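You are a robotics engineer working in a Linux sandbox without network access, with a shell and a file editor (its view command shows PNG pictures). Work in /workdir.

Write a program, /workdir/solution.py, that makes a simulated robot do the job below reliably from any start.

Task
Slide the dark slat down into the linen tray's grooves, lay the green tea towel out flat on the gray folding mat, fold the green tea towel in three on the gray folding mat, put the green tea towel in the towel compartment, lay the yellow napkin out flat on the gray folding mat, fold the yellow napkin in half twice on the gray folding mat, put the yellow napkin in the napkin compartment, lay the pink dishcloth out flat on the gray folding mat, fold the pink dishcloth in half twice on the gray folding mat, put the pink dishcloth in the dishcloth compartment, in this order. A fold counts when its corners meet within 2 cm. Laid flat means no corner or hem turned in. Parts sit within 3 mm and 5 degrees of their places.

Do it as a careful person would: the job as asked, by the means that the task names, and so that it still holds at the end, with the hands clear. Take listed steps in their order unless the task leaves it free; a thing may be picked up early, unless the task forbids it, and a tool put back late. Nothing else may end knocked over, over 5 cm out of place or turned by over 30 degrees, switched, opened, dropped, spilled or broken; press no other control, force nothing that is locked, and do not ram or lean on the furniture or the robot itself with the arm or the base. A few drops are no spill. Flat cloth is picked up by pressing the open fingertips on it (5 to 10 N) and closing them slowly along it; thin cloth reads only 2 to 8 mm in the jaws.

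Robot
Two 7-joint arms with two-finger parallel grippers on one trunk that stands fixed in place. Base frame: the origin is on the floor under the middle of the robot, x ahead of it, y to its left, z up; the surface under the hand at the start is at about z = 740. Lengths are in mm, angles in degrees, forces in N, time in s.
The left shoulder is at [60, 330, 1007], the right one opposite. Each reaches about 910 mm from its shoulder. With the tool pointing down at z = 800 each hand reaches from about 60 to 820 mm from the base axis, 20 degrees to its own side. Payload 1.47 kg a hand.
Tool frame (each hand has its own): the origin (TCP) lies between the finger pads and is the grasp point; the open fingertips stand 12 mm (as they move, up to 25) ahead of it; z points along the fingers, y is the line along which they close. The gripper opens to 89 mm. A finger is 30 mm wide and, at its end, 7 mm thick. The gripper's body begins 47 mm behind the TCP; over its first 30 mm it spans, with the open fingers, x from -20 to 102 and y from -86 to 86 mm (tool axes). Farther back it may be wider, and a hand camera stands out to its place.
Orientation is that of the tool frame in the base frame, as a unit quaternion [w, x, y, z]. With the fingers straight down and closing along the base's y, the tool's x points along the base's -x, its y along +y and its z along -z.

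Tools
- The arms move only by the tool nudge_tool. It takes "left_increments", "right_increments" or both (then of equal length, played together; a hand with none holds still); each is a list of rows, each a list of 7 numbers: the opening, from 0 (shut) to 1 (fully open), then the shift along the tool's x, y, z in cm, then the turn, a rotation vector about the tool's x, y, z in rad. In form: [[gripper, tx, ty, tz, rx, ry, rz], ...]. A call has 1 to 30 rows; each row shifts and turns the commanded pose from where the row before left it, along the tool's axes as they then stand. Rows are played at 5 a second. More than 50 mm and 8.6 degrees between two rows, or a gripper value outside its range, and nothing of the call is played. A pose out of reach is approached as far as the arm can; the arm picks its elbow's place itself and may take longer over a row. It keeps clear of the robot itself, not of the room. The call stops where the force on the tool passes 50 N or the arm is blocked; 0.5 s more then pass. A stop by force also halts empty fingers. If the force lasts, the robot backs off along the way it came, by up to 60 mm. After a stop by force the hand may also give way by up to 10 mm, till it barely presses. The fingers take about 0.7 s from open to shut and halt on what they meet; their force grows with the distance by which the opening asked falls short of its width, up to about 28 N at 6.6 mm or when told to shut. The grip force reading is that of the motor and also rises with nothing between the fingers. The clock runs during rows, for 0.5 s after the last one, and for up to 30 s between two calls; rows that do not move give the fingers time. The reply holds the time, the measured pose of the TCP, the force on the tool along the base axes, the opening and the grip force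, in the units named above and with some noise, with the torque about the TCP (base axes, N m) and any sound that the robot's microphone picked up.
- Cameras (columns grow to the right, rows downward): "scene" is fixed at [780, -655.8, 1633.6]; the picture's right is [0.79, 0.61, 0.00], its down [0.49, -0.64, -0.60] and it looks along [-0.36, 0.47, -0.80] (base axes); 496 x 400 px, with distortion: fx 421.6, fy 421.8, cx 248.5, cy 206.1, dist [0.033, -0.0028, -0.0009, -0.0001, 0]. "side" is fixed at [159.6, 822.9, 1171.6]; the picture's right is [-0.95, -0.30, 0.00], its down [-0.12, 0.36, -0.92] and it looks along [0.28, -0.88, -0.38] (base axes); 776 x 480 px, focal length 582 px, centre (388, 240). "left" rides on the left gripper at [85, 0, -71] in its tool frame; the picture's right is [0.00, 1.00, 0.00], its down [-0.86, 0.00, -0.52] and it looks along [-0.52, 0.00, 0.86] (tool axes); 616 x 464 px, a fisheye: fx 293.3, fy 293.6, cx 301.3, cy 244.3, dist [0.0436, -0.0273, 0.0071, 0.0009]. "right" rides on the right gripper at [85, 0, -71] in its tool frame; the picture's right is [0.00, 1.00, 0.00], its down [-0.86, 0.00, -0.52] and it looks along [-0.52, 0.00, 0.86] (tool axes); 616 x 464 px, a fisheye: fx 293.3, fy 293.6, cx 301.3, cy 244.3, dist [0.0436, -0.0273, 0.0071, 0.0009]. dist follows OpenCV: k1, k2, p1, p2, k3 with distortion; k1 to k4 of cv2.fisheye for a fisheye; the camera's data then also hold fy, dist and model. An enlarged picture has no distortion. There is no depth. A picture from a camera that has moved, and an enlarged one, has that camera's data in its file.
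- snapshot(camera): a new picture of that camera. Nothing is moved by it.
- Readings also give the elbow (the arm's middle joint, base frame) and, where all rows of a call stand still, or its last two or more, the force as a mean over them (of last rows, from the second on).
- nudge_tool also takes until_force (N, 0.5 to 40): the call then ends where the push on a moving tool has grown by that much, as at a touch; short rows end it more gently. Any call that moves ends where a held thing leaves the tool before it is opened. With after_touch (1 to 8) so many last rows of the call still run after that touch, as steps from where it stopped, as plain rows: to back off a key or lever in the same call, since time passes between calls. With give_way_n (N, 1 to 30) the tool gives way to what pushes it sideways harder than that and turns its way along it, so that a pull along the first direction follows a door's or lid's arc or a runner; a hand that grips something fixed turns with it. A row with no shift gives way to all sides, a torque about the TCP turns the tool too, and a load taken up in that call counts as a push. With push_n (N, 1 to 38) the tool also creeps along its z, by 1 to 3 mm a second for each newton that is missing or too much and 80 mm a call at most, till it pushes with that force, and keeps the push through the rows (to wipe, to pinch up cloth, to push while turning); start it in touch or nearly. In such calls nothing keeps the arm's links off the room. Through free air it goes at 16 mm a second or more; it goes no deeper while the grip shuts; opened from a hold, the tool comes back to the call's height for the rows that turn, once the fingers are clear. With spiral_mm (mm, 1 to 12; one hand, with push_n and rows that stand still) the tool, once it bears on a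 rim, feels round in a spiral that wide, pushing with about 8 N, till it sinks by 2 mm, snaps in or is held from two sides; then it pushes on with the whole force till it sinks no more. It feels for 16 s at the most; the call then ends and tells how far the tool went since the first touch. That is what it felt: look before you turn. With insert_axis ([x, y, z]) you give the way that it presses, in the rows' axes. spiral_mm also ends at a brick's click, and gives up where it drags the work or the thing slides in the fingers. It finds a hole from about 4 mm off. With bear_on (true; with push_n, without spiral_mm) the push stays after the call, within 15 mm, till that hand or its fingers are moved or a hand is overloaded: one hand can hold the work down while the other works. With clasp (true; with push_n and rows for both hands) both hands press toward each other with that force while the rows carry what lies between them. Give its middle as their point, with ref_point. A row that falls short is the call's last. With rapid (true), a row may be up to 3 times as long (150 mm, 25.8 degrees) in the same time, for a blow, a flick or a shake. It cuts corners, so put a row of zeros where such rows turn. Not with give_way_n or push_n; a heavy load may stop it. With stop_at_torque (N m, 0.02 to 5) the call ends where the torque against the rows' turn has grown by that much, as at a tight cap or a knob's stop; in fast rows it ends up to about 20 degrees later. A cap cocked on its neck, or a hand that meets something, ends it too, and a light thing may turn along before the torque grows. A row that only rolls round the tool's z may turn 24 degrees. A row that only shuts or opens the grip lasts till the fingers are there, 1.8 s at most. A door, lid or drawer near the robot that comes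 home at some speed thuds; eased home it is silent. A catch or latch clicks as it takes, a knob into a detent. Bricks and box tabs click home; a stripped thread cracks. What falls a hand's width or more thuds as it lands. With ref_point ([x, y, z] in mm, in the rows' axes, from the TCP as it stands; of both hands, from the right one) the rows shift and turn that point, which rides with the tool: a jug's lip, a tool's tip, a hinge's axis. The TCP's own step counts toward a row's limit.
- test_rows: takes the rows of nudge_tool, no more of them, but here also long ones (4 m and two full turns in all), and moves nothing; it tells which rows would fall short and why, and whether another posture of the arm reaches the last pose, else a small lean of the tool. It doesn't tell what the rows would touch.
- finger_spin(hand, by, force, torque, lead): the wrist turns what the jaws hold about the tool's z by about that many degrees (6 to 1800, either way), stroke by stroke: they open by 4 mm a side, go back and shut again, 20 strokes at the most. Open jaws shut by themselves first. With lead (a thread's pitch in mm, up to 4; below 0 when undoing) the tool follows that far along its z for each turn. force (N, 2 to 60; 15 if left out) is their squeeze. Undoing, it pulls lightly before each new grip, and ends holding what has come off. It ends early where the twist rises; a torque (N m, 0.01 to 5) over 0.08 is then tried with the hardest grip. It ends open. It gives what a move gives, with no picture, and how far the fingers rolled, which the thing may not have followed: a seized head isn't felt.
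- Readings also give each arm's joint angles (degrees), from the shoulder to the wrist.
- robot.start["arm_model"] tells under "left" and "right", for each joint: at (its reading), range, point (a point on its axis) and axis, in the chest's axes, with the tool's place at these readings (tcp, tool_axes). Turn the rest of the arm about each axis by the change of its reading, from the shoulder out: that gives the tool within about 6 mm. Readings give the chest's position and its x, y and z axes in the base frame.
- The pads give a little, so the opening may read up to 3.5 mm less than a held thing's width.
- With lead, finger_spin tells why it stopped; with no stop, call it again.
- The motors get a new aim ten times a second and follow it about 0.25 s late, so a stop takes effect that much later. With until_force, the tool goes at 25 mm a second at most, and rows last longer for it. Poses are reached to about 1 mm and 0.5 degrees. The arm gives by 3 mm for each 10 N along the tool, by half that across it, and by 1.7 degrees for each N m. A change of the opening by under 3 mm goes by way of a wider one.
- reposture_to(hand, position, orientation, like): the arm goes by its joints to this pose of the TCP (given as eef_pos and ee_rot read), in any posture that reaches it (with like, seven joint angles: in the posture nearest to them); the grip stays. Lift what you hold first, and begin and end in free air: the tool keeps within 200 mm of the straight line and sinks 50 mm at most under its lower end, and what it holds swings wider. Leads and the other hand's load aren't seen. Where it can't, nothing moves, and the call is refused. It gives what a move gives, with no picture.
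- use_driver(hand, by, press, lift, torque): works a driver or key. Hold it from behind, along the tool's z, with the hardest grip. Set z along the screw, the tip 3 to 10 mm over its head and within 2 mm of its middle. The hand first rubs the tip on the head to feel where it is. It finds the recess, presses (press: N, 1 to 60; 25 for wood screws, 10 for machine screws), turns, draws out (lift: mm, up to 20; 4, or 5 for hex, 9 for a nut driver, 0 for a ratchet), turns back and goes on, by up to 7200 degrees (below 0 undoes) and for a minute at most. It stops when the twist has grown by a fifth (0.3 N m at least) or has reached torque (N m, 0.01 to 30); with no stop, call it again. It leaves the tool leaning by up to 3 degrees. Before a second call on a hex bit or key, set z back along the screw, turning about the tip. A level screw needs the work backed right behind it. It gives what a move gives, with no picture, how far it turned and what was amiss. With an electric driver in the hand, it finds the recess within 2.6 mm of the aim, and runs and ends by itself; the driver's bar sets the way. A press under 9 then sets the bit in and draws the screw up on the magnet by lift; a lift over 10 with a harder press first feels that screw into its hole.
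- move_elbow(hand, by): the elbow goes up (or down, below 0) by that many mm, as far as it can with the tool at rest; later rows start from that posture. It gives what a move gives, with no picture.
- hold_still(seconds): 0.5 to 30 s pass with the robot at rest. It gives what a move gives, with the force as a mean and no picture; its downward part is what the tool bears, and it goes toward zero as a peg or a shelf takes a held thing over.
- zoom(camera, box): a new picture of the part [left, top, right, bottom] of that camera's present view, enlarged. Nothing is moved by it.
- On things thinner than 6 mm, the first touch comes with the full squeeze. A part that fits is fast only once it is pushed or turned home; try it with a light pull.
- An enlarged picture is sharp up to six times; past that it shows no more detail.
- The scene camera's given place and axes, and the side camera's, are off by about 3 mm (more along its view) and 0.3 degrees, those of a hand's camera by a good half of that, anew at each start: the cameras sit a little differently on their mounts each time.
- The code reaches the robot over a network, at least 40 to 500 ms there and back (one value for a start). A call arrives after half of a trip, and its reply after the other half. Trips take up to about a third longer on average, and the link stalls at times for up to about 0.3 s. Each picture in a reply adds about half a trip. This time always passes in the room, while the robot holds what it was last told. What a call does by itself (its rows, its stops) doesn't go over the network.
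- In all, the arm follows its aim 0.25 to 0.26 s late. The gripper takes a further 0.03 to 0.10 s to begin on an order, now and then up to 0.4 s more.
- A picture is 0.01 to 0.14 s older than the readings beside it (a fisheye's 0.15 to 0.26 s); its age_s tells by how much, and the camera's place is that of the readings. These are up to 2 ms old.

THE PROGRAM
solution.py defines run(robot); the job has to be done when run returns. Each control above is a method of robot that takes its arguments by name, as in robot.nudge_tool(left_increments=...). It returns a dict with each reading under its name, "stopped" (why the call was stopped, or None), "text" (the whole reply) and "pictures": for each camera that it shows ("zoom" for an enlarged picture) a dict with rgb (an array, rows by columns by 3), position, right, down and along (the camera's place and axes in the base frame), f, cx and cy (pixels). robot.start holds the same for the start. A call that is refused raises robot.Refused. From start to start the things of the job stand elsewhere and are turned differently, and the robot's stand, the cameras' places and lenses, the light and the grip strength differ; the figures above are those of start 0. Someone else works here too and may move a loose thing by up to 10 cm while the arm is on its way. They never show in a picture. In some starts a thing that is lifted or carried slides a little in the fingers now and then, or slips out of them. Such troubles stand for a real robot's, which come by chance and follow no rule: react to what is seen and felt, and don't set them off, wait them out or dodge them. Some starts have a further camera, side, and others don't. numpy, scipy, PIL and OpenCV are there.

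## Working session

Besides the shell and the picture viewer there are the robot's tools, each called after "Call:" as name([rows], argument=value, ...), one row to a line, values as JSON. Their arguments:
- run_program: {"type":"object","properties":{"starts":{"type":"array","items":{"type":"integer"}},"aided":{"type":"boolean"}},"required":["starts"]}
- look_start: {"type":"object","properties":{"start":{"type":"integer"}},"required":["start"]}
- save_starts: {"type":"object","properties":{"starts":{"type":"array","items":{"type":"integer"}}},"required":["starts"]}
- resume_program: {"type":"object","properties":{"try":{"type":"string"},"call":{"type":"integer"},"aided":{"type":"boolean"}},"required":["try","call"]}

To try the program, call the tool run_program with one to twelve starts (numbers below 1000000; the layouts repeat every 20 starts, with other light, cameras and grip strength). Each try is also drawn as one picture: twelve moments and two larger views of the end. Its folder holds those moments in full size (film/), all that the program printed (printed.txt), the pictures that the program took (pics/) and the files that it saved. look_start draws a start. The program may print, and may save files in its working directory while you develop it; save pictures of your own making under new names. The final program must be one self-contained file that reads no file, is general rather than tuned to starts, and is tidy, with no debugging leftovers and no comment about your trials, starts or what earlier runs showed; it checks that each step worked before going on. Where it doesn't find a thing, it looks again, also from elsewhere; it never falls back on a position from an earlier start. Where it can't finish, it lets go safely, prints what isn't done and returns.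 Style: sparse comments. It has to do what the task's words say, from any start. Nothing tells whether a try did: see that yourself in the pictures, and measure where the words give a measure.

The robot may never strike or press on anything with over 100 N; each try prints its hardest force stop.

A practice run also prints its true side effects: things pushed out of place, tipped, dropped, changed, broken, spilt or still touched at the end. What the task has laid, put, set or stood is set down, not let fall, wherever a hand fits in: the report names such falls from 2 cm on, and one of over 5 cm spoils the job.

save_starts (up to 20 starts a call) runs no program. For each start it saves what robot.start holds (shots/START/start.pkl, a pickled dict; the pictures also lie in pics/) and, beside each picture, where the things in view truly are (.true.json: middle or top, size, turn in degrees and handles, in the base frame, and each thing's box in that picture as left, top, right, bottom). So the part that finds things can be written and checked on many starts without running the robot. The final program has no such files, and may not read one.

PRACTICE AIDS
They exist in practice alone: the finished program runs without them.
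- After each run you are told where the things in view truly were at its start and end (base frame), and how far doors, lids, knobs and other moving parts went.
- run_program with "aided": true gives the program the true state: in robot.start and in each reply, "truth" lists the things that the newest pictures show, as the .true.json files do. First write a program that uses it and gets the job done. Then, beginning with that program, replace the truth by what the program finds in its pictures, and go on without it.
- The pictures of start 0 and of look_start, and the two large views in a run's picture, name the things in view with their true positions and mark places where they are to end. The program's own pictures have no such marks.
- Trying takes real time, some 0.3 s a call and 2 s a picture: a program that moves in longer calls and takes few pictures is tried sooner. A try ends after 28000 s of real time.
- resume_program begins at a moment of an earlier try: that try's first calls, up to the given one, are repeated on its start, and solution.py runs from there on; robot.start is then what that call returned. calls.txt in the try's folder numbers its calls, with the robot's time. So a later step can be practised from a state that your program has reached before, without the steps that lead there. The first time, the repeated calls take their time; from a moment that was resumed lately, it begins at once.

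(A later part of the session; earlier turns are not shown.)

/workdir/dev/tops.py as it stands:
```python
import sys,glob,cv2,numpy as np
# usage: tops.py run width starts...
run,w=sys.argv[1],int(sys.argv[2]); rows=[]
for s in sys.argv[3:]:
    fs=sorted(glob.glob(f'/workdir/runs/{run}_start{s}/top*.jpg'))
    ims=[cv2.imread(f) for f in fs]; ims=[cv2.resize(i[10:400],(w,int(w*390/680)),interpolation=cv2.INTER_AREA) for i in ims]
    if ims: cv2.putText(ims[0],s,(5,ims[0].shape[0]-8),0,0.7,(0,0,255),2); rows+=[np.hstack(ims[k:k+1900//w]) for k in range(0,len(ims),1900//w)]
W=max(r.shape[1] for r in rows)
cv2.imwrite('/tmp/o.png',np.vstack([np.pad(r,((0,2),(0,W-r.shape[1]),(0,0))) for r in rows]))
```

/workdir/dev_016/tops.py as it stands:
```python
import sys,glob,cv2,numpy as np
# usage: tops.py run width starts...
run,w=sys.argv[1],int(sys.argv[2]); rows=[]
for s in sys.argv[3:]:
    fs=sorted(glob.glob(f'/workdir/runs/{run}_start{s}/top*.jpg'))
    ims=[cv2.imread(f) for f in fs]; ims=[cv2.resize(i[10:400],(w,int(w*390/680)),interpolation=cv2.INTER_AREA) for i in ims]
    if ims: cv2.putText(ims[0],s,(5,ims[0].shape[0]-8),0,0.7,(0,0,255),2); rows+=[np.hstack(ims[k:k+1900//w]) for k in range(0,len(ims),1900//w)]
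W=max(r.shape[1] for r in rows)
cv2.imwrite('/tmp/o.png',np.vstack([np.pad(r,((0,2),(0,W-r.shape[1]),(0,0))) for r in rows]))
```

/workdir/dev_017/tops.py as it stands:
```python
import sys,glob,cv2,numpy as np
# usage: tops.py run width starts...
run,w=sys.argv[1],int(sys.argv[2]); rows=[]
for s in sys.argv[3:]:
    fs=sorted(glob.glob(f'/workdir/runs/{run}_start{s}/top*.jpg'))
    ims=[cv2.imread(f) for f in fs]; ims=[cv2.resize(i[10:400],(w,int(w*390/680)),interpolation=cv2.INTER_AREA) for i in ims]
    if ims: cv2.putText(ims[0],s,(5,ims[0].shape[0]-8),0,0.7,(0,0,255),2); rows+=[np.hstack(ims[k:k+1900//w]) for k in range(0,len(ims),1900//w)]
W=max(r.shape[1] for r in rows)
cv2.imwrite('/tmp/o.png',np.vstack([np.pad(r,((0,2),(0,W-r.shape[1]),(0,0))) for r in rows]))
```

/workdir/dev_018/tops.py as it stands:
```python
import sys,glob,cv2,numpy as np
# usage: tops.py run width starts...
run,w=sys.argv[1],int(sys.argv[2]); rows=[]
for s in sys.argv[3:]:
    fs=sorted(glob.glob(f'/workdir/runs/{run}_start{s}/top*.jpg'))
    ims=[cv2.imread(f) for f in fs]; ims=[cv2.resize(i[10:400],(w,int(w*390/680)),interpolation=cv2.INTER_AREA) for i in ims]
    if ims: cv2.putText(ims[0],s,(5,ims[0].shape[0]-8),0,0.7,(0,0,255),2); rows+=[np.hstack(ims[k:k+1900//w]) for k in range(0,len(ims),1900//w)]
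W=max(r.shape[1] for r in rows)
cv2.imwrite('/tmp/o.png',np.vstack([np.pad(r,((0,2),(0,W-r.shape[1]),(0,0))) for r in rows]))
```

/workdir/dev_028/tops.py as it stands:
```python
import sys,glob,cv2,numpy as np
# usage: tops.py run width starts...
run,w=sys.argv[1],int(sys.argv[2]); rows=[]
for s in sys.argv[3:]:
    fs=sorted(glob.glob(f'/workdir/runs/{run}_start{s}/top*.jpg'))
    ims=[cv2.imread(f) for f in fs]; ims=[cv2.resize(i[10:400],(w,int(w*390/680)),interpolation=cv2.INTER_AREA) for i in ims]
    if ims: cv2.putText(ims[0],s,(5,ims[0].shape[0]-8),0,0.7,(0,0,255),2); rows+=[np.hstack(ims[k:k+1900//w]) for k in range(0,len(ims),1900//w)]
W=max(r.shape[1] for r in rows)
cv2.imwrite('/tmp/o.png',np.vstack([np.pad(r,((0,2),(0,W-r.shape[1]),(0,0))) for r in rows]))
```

View /tmp/o.png

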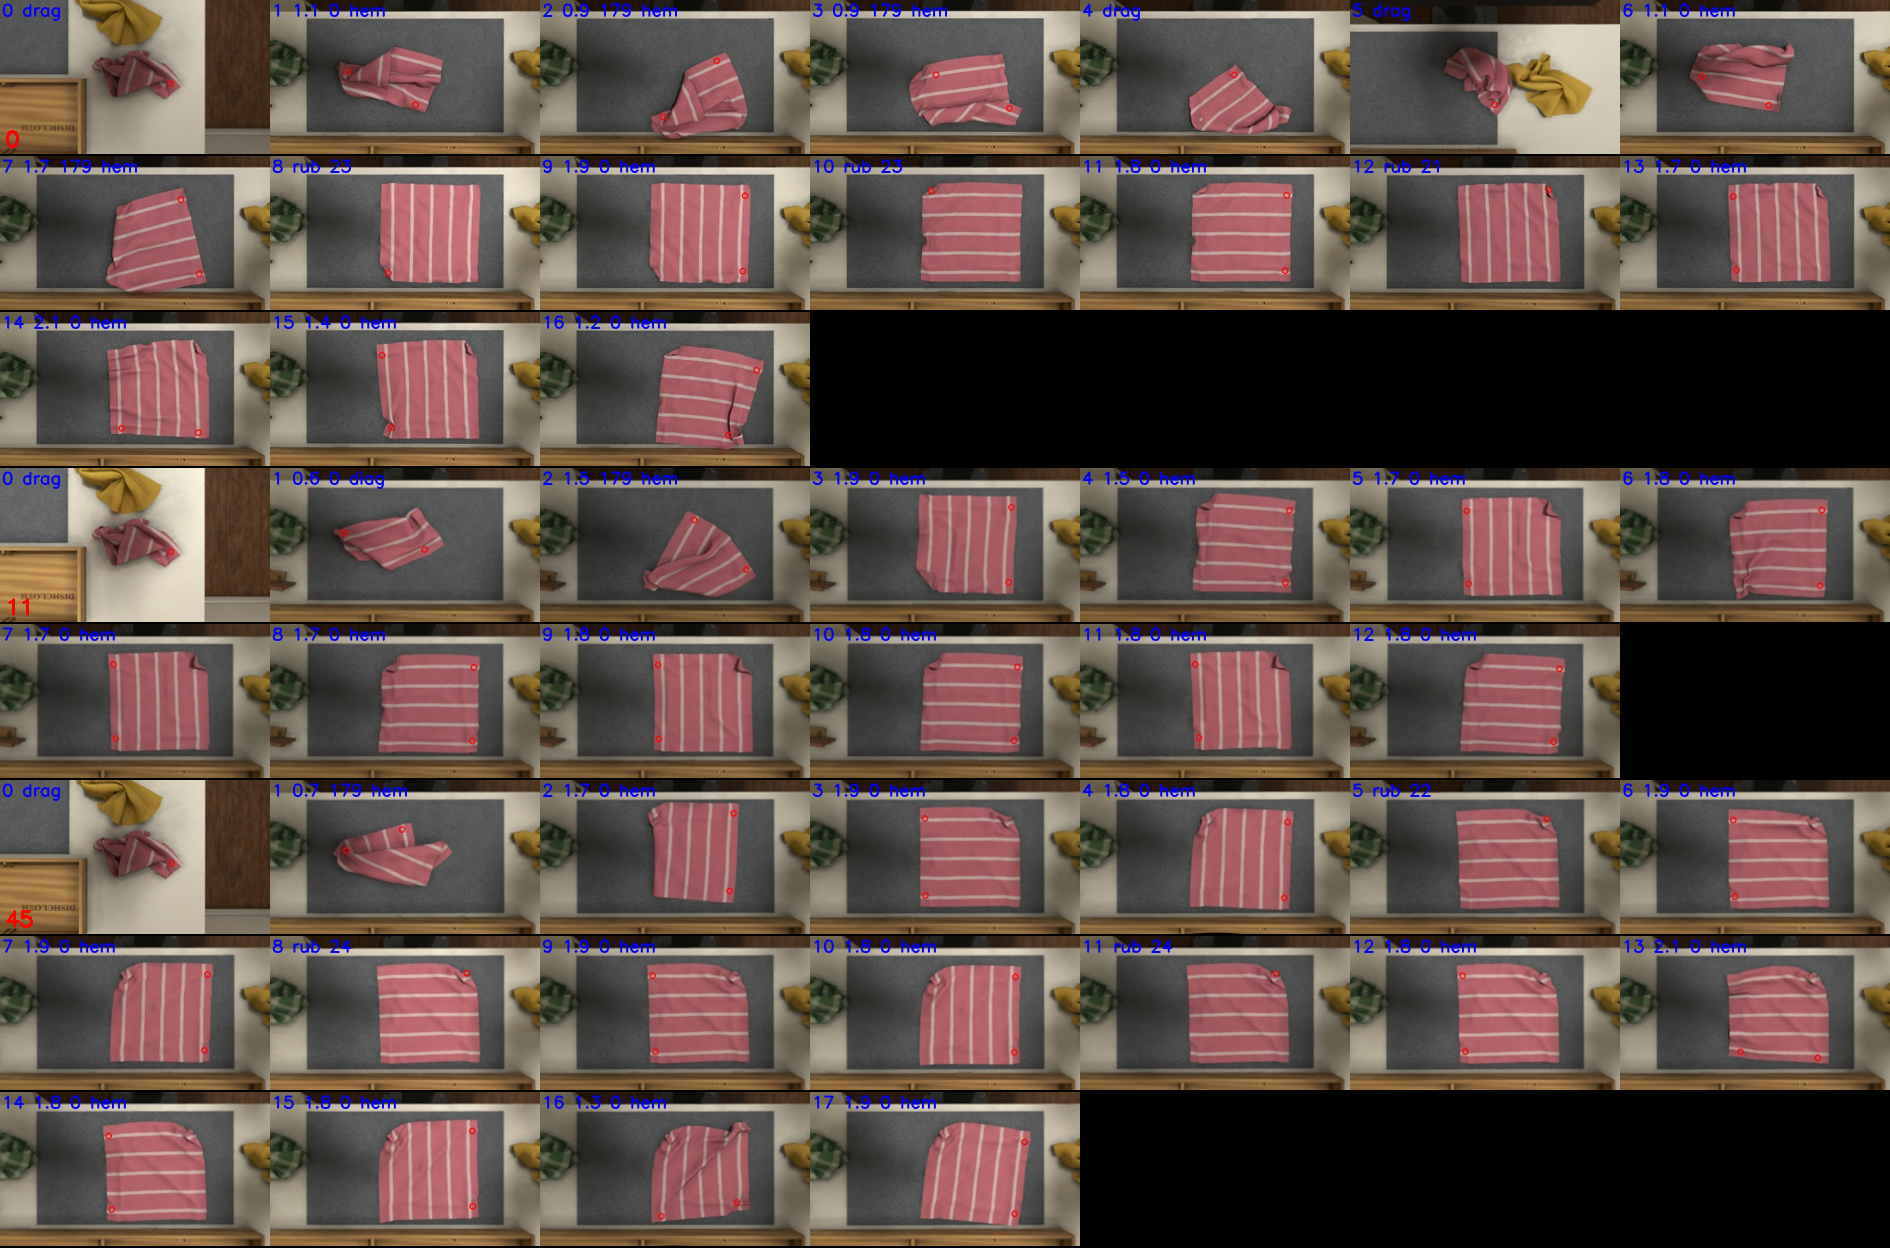

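```bash
cd /workdir; python3 - <<'EOF'
import cv2,numpy as np
def crop(s,k,cx,cy,h=45):
    im=cv2.imread(f'/workdir/runs/035_start{s}/top{k:02d}.jpg')
    x,y=int(cx*680/270),int(cy*390/155+10)
    im=im[max(y-h,0):y+h,x-h:x+h]; im=np.clip(im*(220/np.percentile(im.max(2),92)),0,255).astype(np.uint8)
    im=cv2.resize(im,(315,315),interpolation=cv2.INTER_CUBIC); cv2.putText(im,f'{s} {k}',(5,305),0,0.6,(0,255,255),2); return im
A=[crop(0,7,115,120),crop(0,8,117,118),crop(0,10,122,38),crop(0,12,197,38),crop(0,13,197,38),crop(0,14,197,38)]
B=[crop(11,2,112,110),crop(11,3,117,110),crop(11,4,125,38),crop(11,5,197,42),crop(11,7,197,38),crop(11,8,120,38)]
C=[crop(45,1,78,66),crop(45,2,120,38),crop(45,3,197,42),crop(45,4,125,42),crop(45,6,197,42),crop(45,7,125,42)]
cv2.imwrite('/tmp/a.png',np.vstack([np.hstack(r) for r in (A,B,C)]))
EOF
python3 dev/tops.py 035 270 2 35 12 3
```

```text
(no output)
```

View /tmp/a.png

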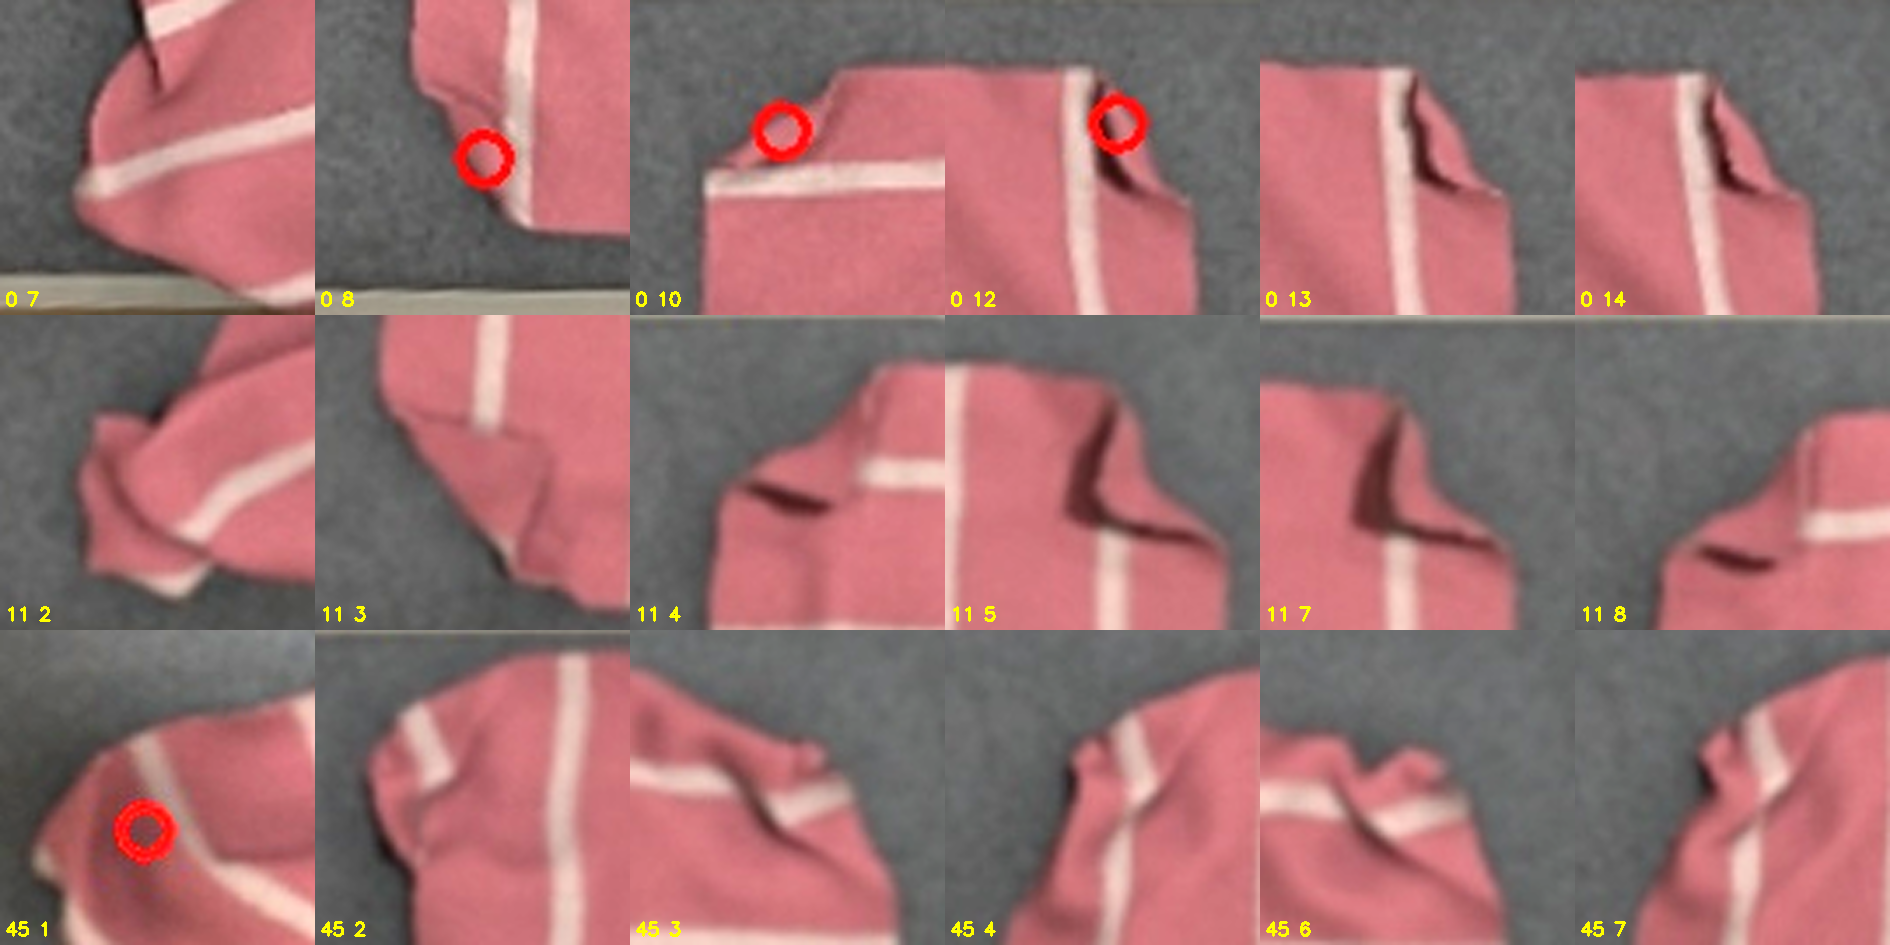

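View /tmp/o.png

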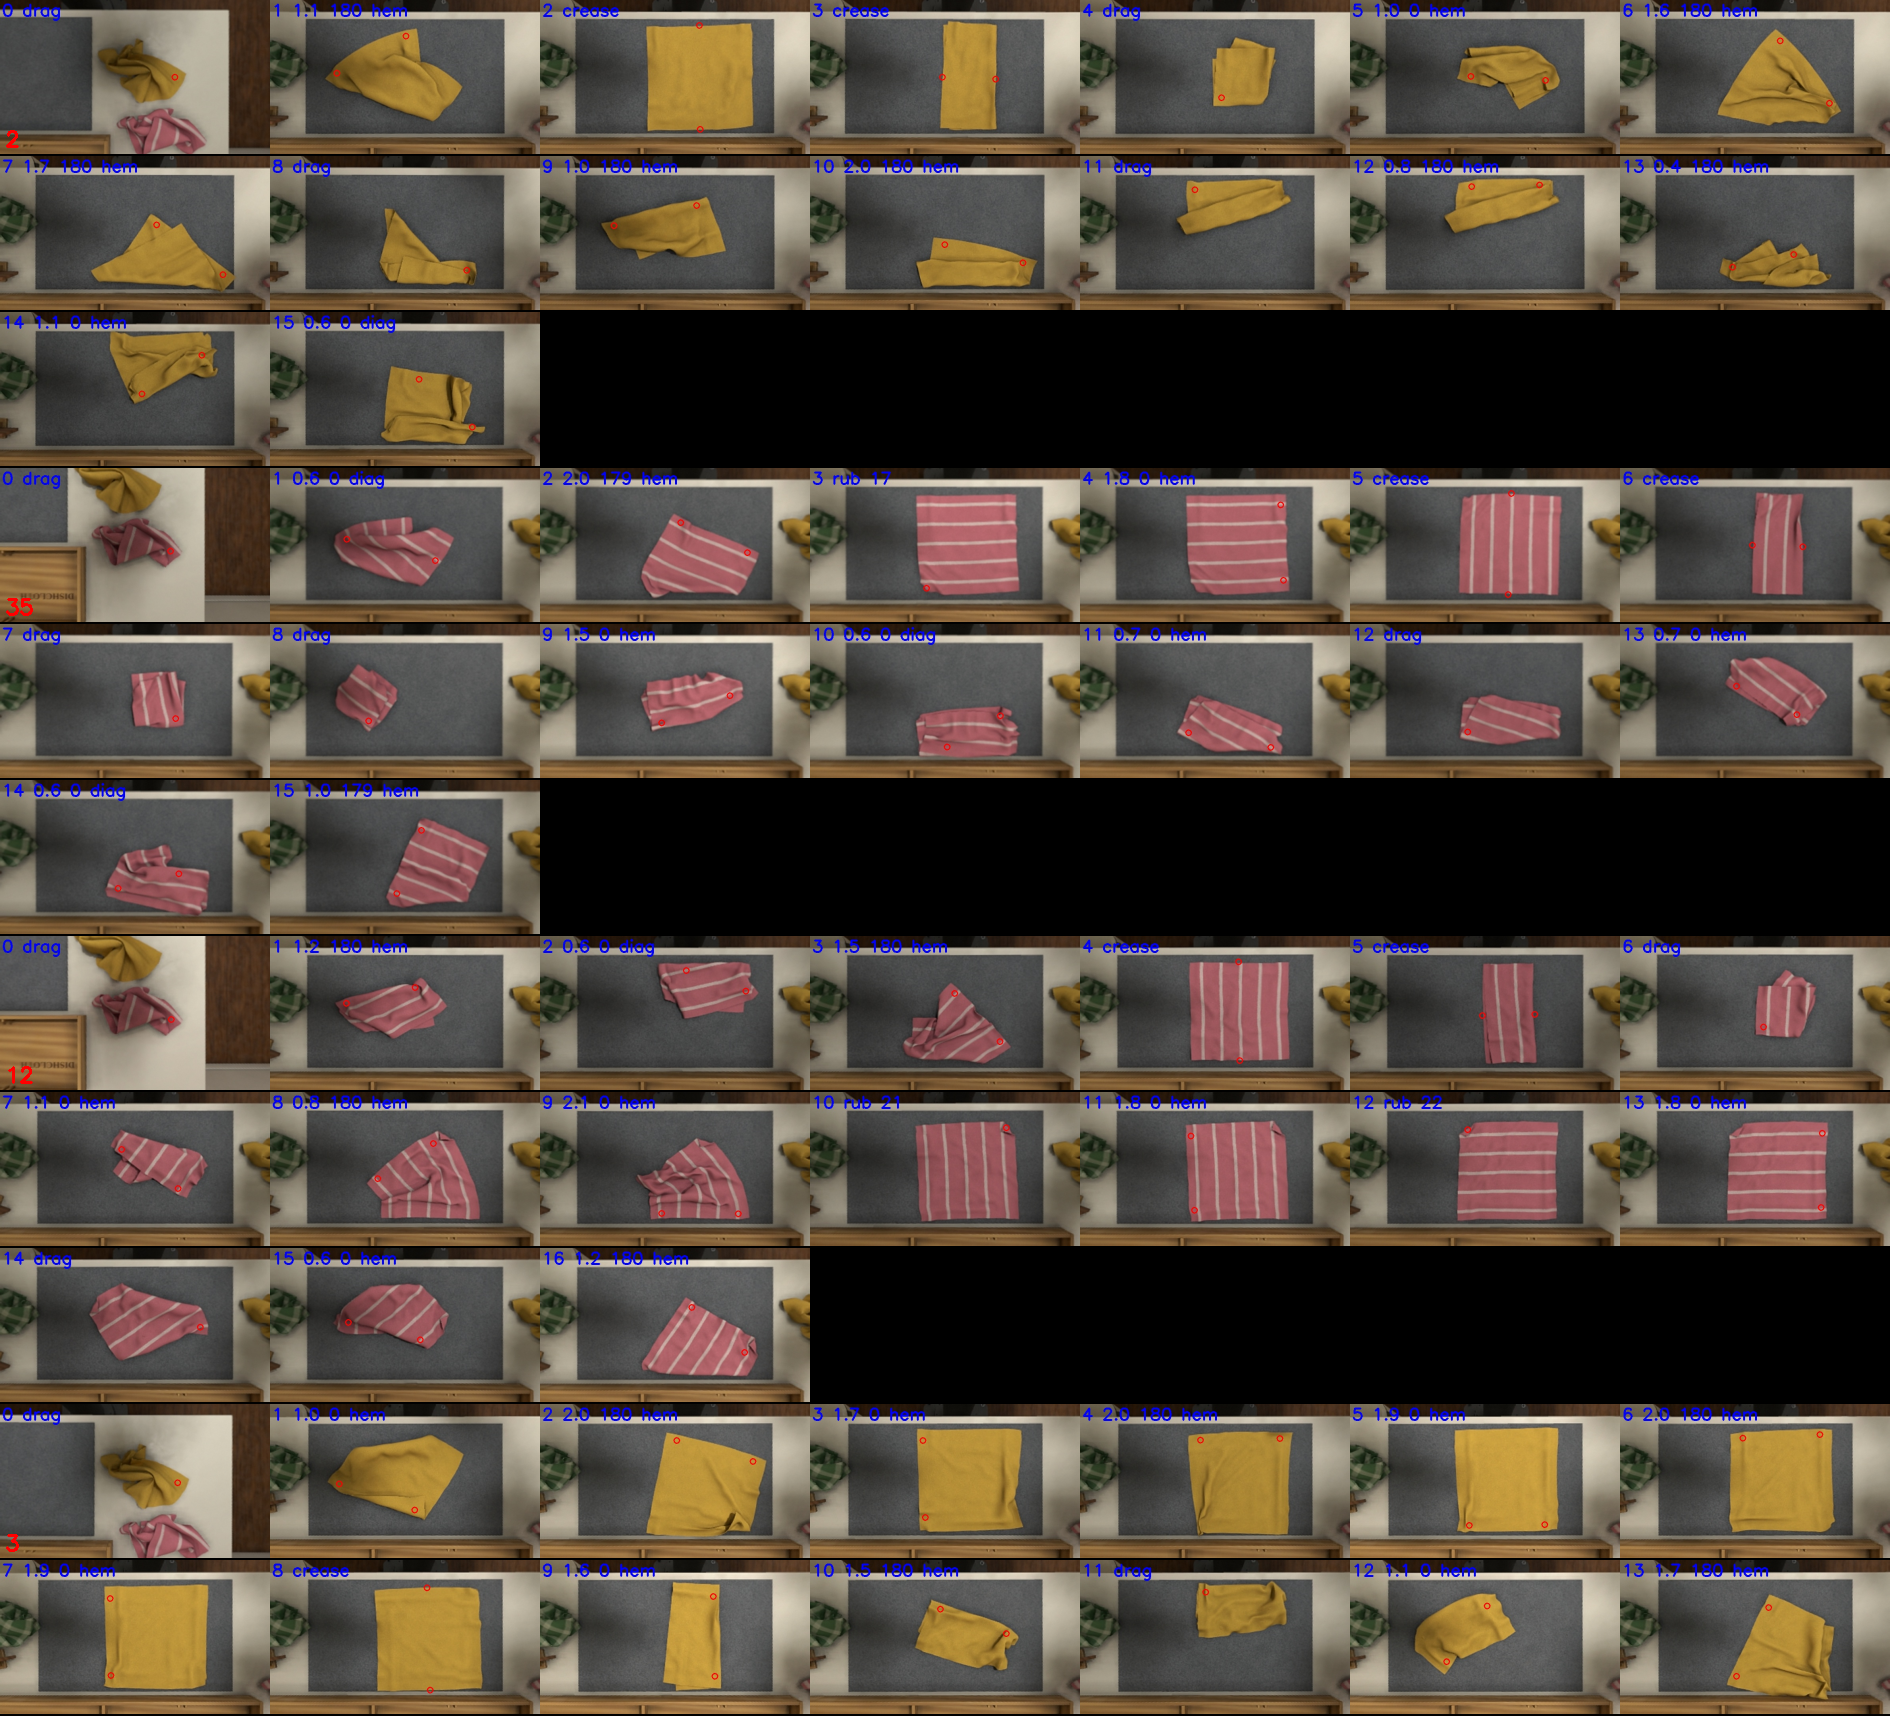

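```bash
cd /workdir; for s in 0 3 45 8 14 12; do echo "== $s"; grep -n -B2 -E 'STOP (stopped.*(limit|blocked)|astray)' runs/035_start$s/log.txt | sed 's/ q \[[^]]*\]//g' | cut -c1-270 | head -9; done; echo; for s in 8 3; do awk '/^STATE [a-z]+ 0/{f=1} /^LOOK/{f=0} f' runs/035_start$s/log.txt | sed 's/ q \[[^]]*\]//g' | cut -c1-230 | head -13; done
```

```text
== 0
215-  304.4 n7 l [500, -113, 743, 90, 0, 0, 36] err [-0.8, 1.1, 1.2, -0.2] F [-1.1, 1.8, 5.5] w 36.0 | r [314, -121, 743, -271, 0, 0, 36] err [-2.1, 0.2, 1.3, 0.1] F [-0.9, -1.2, 4.2] w 36.4 
216-PRESS [('left', np.float64(5.5)), ('right', np.float64(4.2))]
217:  306.2 n6 l [481, -113, 743, 90, 0, 0, 0] err [2.7, 1.5, 2.1, 0.2] F [-0.1, 0.0, 0.9] w 3.0 | r [333, -121, 743, -271, 0, 0, 0] err [-2.6, 0.9, 2.5, 0.1] F [-0.6, -0.6, 2.3] w 2.8 STOP stopped in row 6 (right hand): the force on the tool passed its limit at 50 N (t
== 3
252-  378.4 n6 l [585, 79, 1038, 180, 0, 0, 0] err [5.7, 0.4, -0.1, -0.3] F [-0.5, 1.0, 0.3] w 2.0 | r [585, -95, 1038, -180, 0, 0, 0] err [-1.3, 0.0, -3.6, -0.1] F [0.3, 0.2, -0.1] w 2.2 
253-  383.4 n17 l [289, 68, 748, 180, 0, 0, 0] err [2.8, 1.0, 1.3, -0.3] F [0.2, 0.7, -0.4] w 2.0 | r [289, -87, 748, -180, 0, 0, 0] err [0.3, -0.8, -2.7, -0.1] F [-0.2, -0.7, 0.0] w 2.2 
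254:  384.9 n4 l [289, 68, 743, 180, 0, 0, 0] err [2.0, 1.3, 2.2, -0.3] F [-0.2, -0.2, 0.4] w 2.0 | r [289, -87, 743, -180, 0, 0, 0] err [0.8, 0.0, 1.8, 0.1] F [-4.5, -4.7, 18.3] w 2.2 STOP stopped in row 4 (right hand): the force on the tool passed its limit at 50 N (t
== 45
195-  266.7 n7 l [503, -119, 743, 90, 0, 0, 36] err [1.6, -0.2, 1.2, 0.2] F [-0.7, 1.0, 2.7] w 36.5 | r [311, -126, 743, -265, 0, 0, 36] err [-0.5, -0.3, 0.8, -0.2] F [-2.7, -1.6, 8.3] w 36.9 
196-PRESS [('left', np.float64(2.7)), ('right', np.float64(8.3))]
197:  268.4 n6 l [484, -119, 742, 90, 0, 0, 0] err [6.4, -0.8, 2.9, 0.3] F [-1.0, -0.1, 0.6] w 2.9 | r [330, -124, 744, -265, 0, 0, 0] err [-3.2, -0.8, 1.3, -0.2] F [-0.2, 0.9, 0.5] w 2.1 STOP stopped in row 6 (right hand): the force on the tool passed its limit at 50 N
== 8
81-  110.0 n3 l [409, 29, 741, 269, 0, -6, 56] err [3.6, 0.6, 2.4, -0.1] F [-1.0, -0.7, 6.6] w 56.2 | r [407, -57, 739, -271, 0, 6, 56] err [4.1, -1.0, 4.4, 0.2] F [-0.9, -0.3, 5.9] w 55.9 
82-PRESS [('left', np.float64(6.6)), ('right', np.float64(5.9))]
83:  112.3 n8 l [409, 27, 738, 269, 0, -6, 0] err [8.4, -0.3, 8.4, 0.2] F [1.5, 4.7, 14.7] w 4.8 | r [407, -56, 736, -271, 0, 6, 0] err [9.0, -1.6, 10.8, 0.1] F [3.8, -3.8, 12.5] w 5.8 STOP astray // left joints allow a turn about the tool's z of: [340.0, -90.0] / right
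84:  113.7 n8 l [409, 27, 738, 269, 0, -6, 0] err [8.8, -0.7, 8.4, -0.1] F [2.0, 2.7, 15.0] w 1.8 | r [407, -56, 736, -271, 0, 6, 0] err [9.0, -1.6, 10.8, 0.0] F [3.5, -3.6, 12.7] w 5.1 STOP astray // 
--
100-  136.0 n3 l [502, -54, 743, 105, 0, 0, 36] err [1.0, 0.3, 1.3, 0.1] F [-0.7, 1.2, 4.7] w 36.2 | r [324, -59, 741, -264, 0, 0, 36] err [2.8, 0.7, 3.7, 0.3] F [0.1, -0.1, 2.1] w 36.3 
101-PRESS [('left', np.float64(4.7)), ('right', np.float64(2.1))]
102:  137.6 n6 l [484, -59, 743, 105, 0, 0, 0] err [14.1, 3.9, 3.0, 0.2] F [-0.4, 0.7, 2.0] w 16.1 | r [343, -57, 740, -264, 0, 0, 0] err [-9.6, -0.1, 5.8, -0.0] F [0.4, 0.8, 1.6] w 16.7 STOP stopped in row 3 (left hand): the arm was blocked (arm near the other arm); th
== 14
183-  237.2 n3 l [332, -71, 741, 247, 0, 0, 36] err [-3.4, -1.0, 3.4, -0.4] F [-1.3, 0.8, 4.5] w 35.4 | r [507, -124, 743, -97, 0, 0, 36] err [-1.2, 0.6, 1.1, -0.1] F [-1.4, 0.4, 6.2] w 36.0 
184-PRESS [('left', np.float64(4.5)), ('right', np.float64(6.2))]
185:  238.6 n6 l [350, -78, 741, 247, 0, 0, 0] err [-12.0, 2.3, 4.6, -0.6] F [0.5, 0.9, 1.0] w 6.4 | r [488, -122, 743, -97, 0, 0, 0] err [9.9, -0.6, 2.1, -0.4] F [0.4, -1.3, 3.1] w 8.9 STOP stopped in row 4 (left hand): the arm was blocked (arm near the other arm); the
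== 12
221-  285.5 n6 l [335, 100, 745, 266, 0, 0, 0] err [-0.5, 0.5, 0.4, 0.1] F [-2.2, -0.6, 5.9] w 3.3 | r [485, 97, 741, -88, 0, 0, 0] err [1.8, -0.0, 3.7, -0.4] F [3.2, 0.8, 6.0] w 3.3 
222-PINCH [('left', 3.3), ('right', 3.3)]
223:  287.2 n14 l [395, 65, 999, 180, 0, 0, 0] err [-57.9, 36.1, -187.0, 87.9] F [-0.2, -0.7, 0.5] w 2.8 | r [395, -82, 999, -180, 0, 0, 0] err [79.2, 164.9, -170.5, 81.3] F [-0.7, 0.7, -0.9] w 2.8 STOP astray // left hand out of reach, approached as far as the arm can:
224:  288.4 n14 l [395, 65, 999, 180, 0, 0, 0] err [-57.9, 36.3, -187.0, 88.0] F [0.1, -0.1, -0.1] w 2.8 | r [395, -82, 999, -180, 0, 0, 0] err [79.5, 165.2, -170.1, 81.3] F [-0.1, 0.0, 0.1] w 2.8 STOP astray // 

STATE yellow 0 85
SAVE 3 crease
  87.7 n6 l [517, -12, 831, 182, 0, 0, 56] err [4.3, -0.3, 0.1, -0.2] F [0.1, -0.9, -0.4] w 55.6 | r [294, -20, 831, -178, 0, 0, 56] err [2.7, 0.2, -0.2, -0.2] F [-0.5, 1.5, -0.2] w 55.5 
  89.8 n7 l [517, -12, 741, 182, 0, 0, 56] err [5.0, 1.2, 0.8, -0.2] F [-2.0, 1.5, 6.3] w 56.3 | r [294, -20, 741, -178, 0, 0, 56] err [3.4, 4.2, 0.8, -0.2] F [-1.1, -1.3, 7.1] w 56.3 
PRESS [('left', np.float64(6.3)), ('right', np.float64(7.1))]
  92.2 n8 l [515, -12, 743, 182, 0, 0, 0] err [5.4, -0.1, 1.3, 0.0] F [1.5, -1.0, 4.8] w 3.0 | r [292, -20, 744, -178, 0, 0, 0] err [4.0, 2.7, 1.0, -0.1] F [0.5, -1.1, 7.6] w 2.5 
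PINCH [('left', 3.0), ('right', 2.5)]
  93.6 n3 l [517, -12, 873, 182, 0, 0, 0] err [4.3, -1.2, -3.3, -0.1] F [-0.8, 0.1, -0.8] w 3.0 | r [294, -20, 873, -178, 0, 0, 0] err [2.4, 0.3, -3.9, -0.1] F [-0.6, 0.4, 0.0] w 2.5 
  95.3 n4 l [517, -137, 867, 180, 0, 0, 0] err [1.1, -4.4, -2.7, -0.2] F [-0.3, -0.3, -0.1] w 3.0 | r [294, -137, 867, -180, 0, 0, 0] err [3.1, -1.4, -6.6, 0.1] F [0.6, 0.4, -0.3] w 2.5 
  97.6 n8 l [517, 25, 750, 180, 0, 0, 0] err [2.4, 1.1, 0.2, -0.2] F [0.3, 0.0, -0.2] w 3.0 | r [294, 25, 750, -180, 0, 0, 0] err [1.2, 1.8, -3.0, 0.1] F [-0.1, -0.5, 0.7] w 2.0 
  99.9 n7 l [517, 61, 829, 180, 0, 0, 24] err [3.2, 0.8, -0.8, -0.2] F [-0.6, -1.0, -0.9] w 24.0 | r [294, 61, 829, -180, 0, 0, 24] err [3.0, 3.2, -3.3, 0.1] F [0.1, 0.4, 0.0] w 23.7 
  102.0 n6 r [332, -72, 1040, -180, 12, 0, 89] err [-2.1, 3.7, -6.6, -0.1] F [0.2, 0.5, -0.1] w 88.7 | l [400, 290, 980, 180, 0, 0, 24] err [2.4, -0.3, -0.6, -0.1] F [-0.4, -0.6, -0.1] w 24.0 
STATE yellow 0 208
STATE yellow 0 228
SAVE 8 crease
  231.1 n6 l [521, -6, 831, 182, 0, 0, 56] err [-1.1, 1.0, -1.1, -0.1] F [-0.3, 0.2, -0.5] w 55.3 | r [302, -13, 831, -178, 0, 0, 56] err [3.3, -3.3, 2.0, -0.0] F [-0.5, -0.1, 0.0] w 55.8 
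  233.2 n7 l [521, -6, 741, 182, 0, 0, 56] err [2.4, 2.9, 0.8, -0.1] F [-2.0, 1.0, 5.9] w 56.1 | r [302, -13, 741, -178, 0, 0, 56] err [2.4, -0.8, 1.6, -0.0] F [0.2, -0.1, -0.1] w 55.8 
  234.6 n3 l [521, -6, 741, 182, 0, 0, 56] err [2.4, 2.9, 0.8, -0.1] F [-1.7, 0.7, 5.8] w 56.1 | r [302, -13, 739, -178, 0, 0, 56] err [3.1, 0.3, 2.9, -0.1] F [-0.2, -0.8, 1.8] w 56.2 
  236.0 n3 l [521, -6, 741, 182, 0, 0, 56] err [2.4, 2.9, 0.8, -0.1] F [-1.7, 0.5, 5.5] w 56.1 | r [302, -13, 737, -178, 0, 0, 56] err [3.2, 0.5, 4.6, -0.0] F [-1.0, -2.2, 7.7] w 56.7 
PRESS [('left', np.float64(5.5)), ('right', np.float64(7.7))]
  238.4 n8 l [519, -6, 743, 182, 0, 0, 0] err [3.2, 3.9, 1.3, -0.0] F [-1.1, 1.9, 5.1] w 3.2 | r [300, -13, 740, -178, 0, 0, 0] err [5.0, -0.0, 4.6, 0.1] F [1.4, -2.2, 8.3] w 2.6 
PINCH [('left', 3.2), ('right', 2.6)]
  240.7 n3 l [521, -6, 873, 182, 0, 0, 0] err [1.2, 0.1, -2.2, -0.0] F [0.5, 0.3, 0.5] w 2.2 | r [302, -13, 873, -178, 0, 0, 0] err [0.5, -0.8, 4.1, -0.0] F [0.4, -0.5, -0.6] w 2.6 
  242.4 n4 l [514, -133, 867, 180, 0, 0, 0] err [-1.8, -2.3, -1.5, -0.0] F [0.2, -0.6, 0.2] w 2.2 | r [295, -134, 867, -180, 0, 0, 0] err [2.7, -0.6, 1.5, -0.0] F [0.0, 0.2, -0.1] w 2.6 
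  244.8 n8 l [514, 29, 750, 180, 0, 0, 0] err [2.9, -0.4, 1.1, -0.0] F [-0.5, -0.5, 4.2] w 2.2 | r [294, 28, 750, -180, 0, 0, 0] err [3.5, -0.3, 1.9, -0.0] F [0.2, -0.4, 0.3] w 2.6 
  247.1 n7 l [513, 65, 829, 180, 0, 0, 24] err [2.0, -0.5, -1.1, -0.0] F [-0.4, 0.9, 0.0] w 24.2 | r [294, 64, 829, -180, 0, 0, 24] err [4.9, 1.1, 1.5, -0.0] F [0.2, -0.4, 0.1] w 24.3 
```

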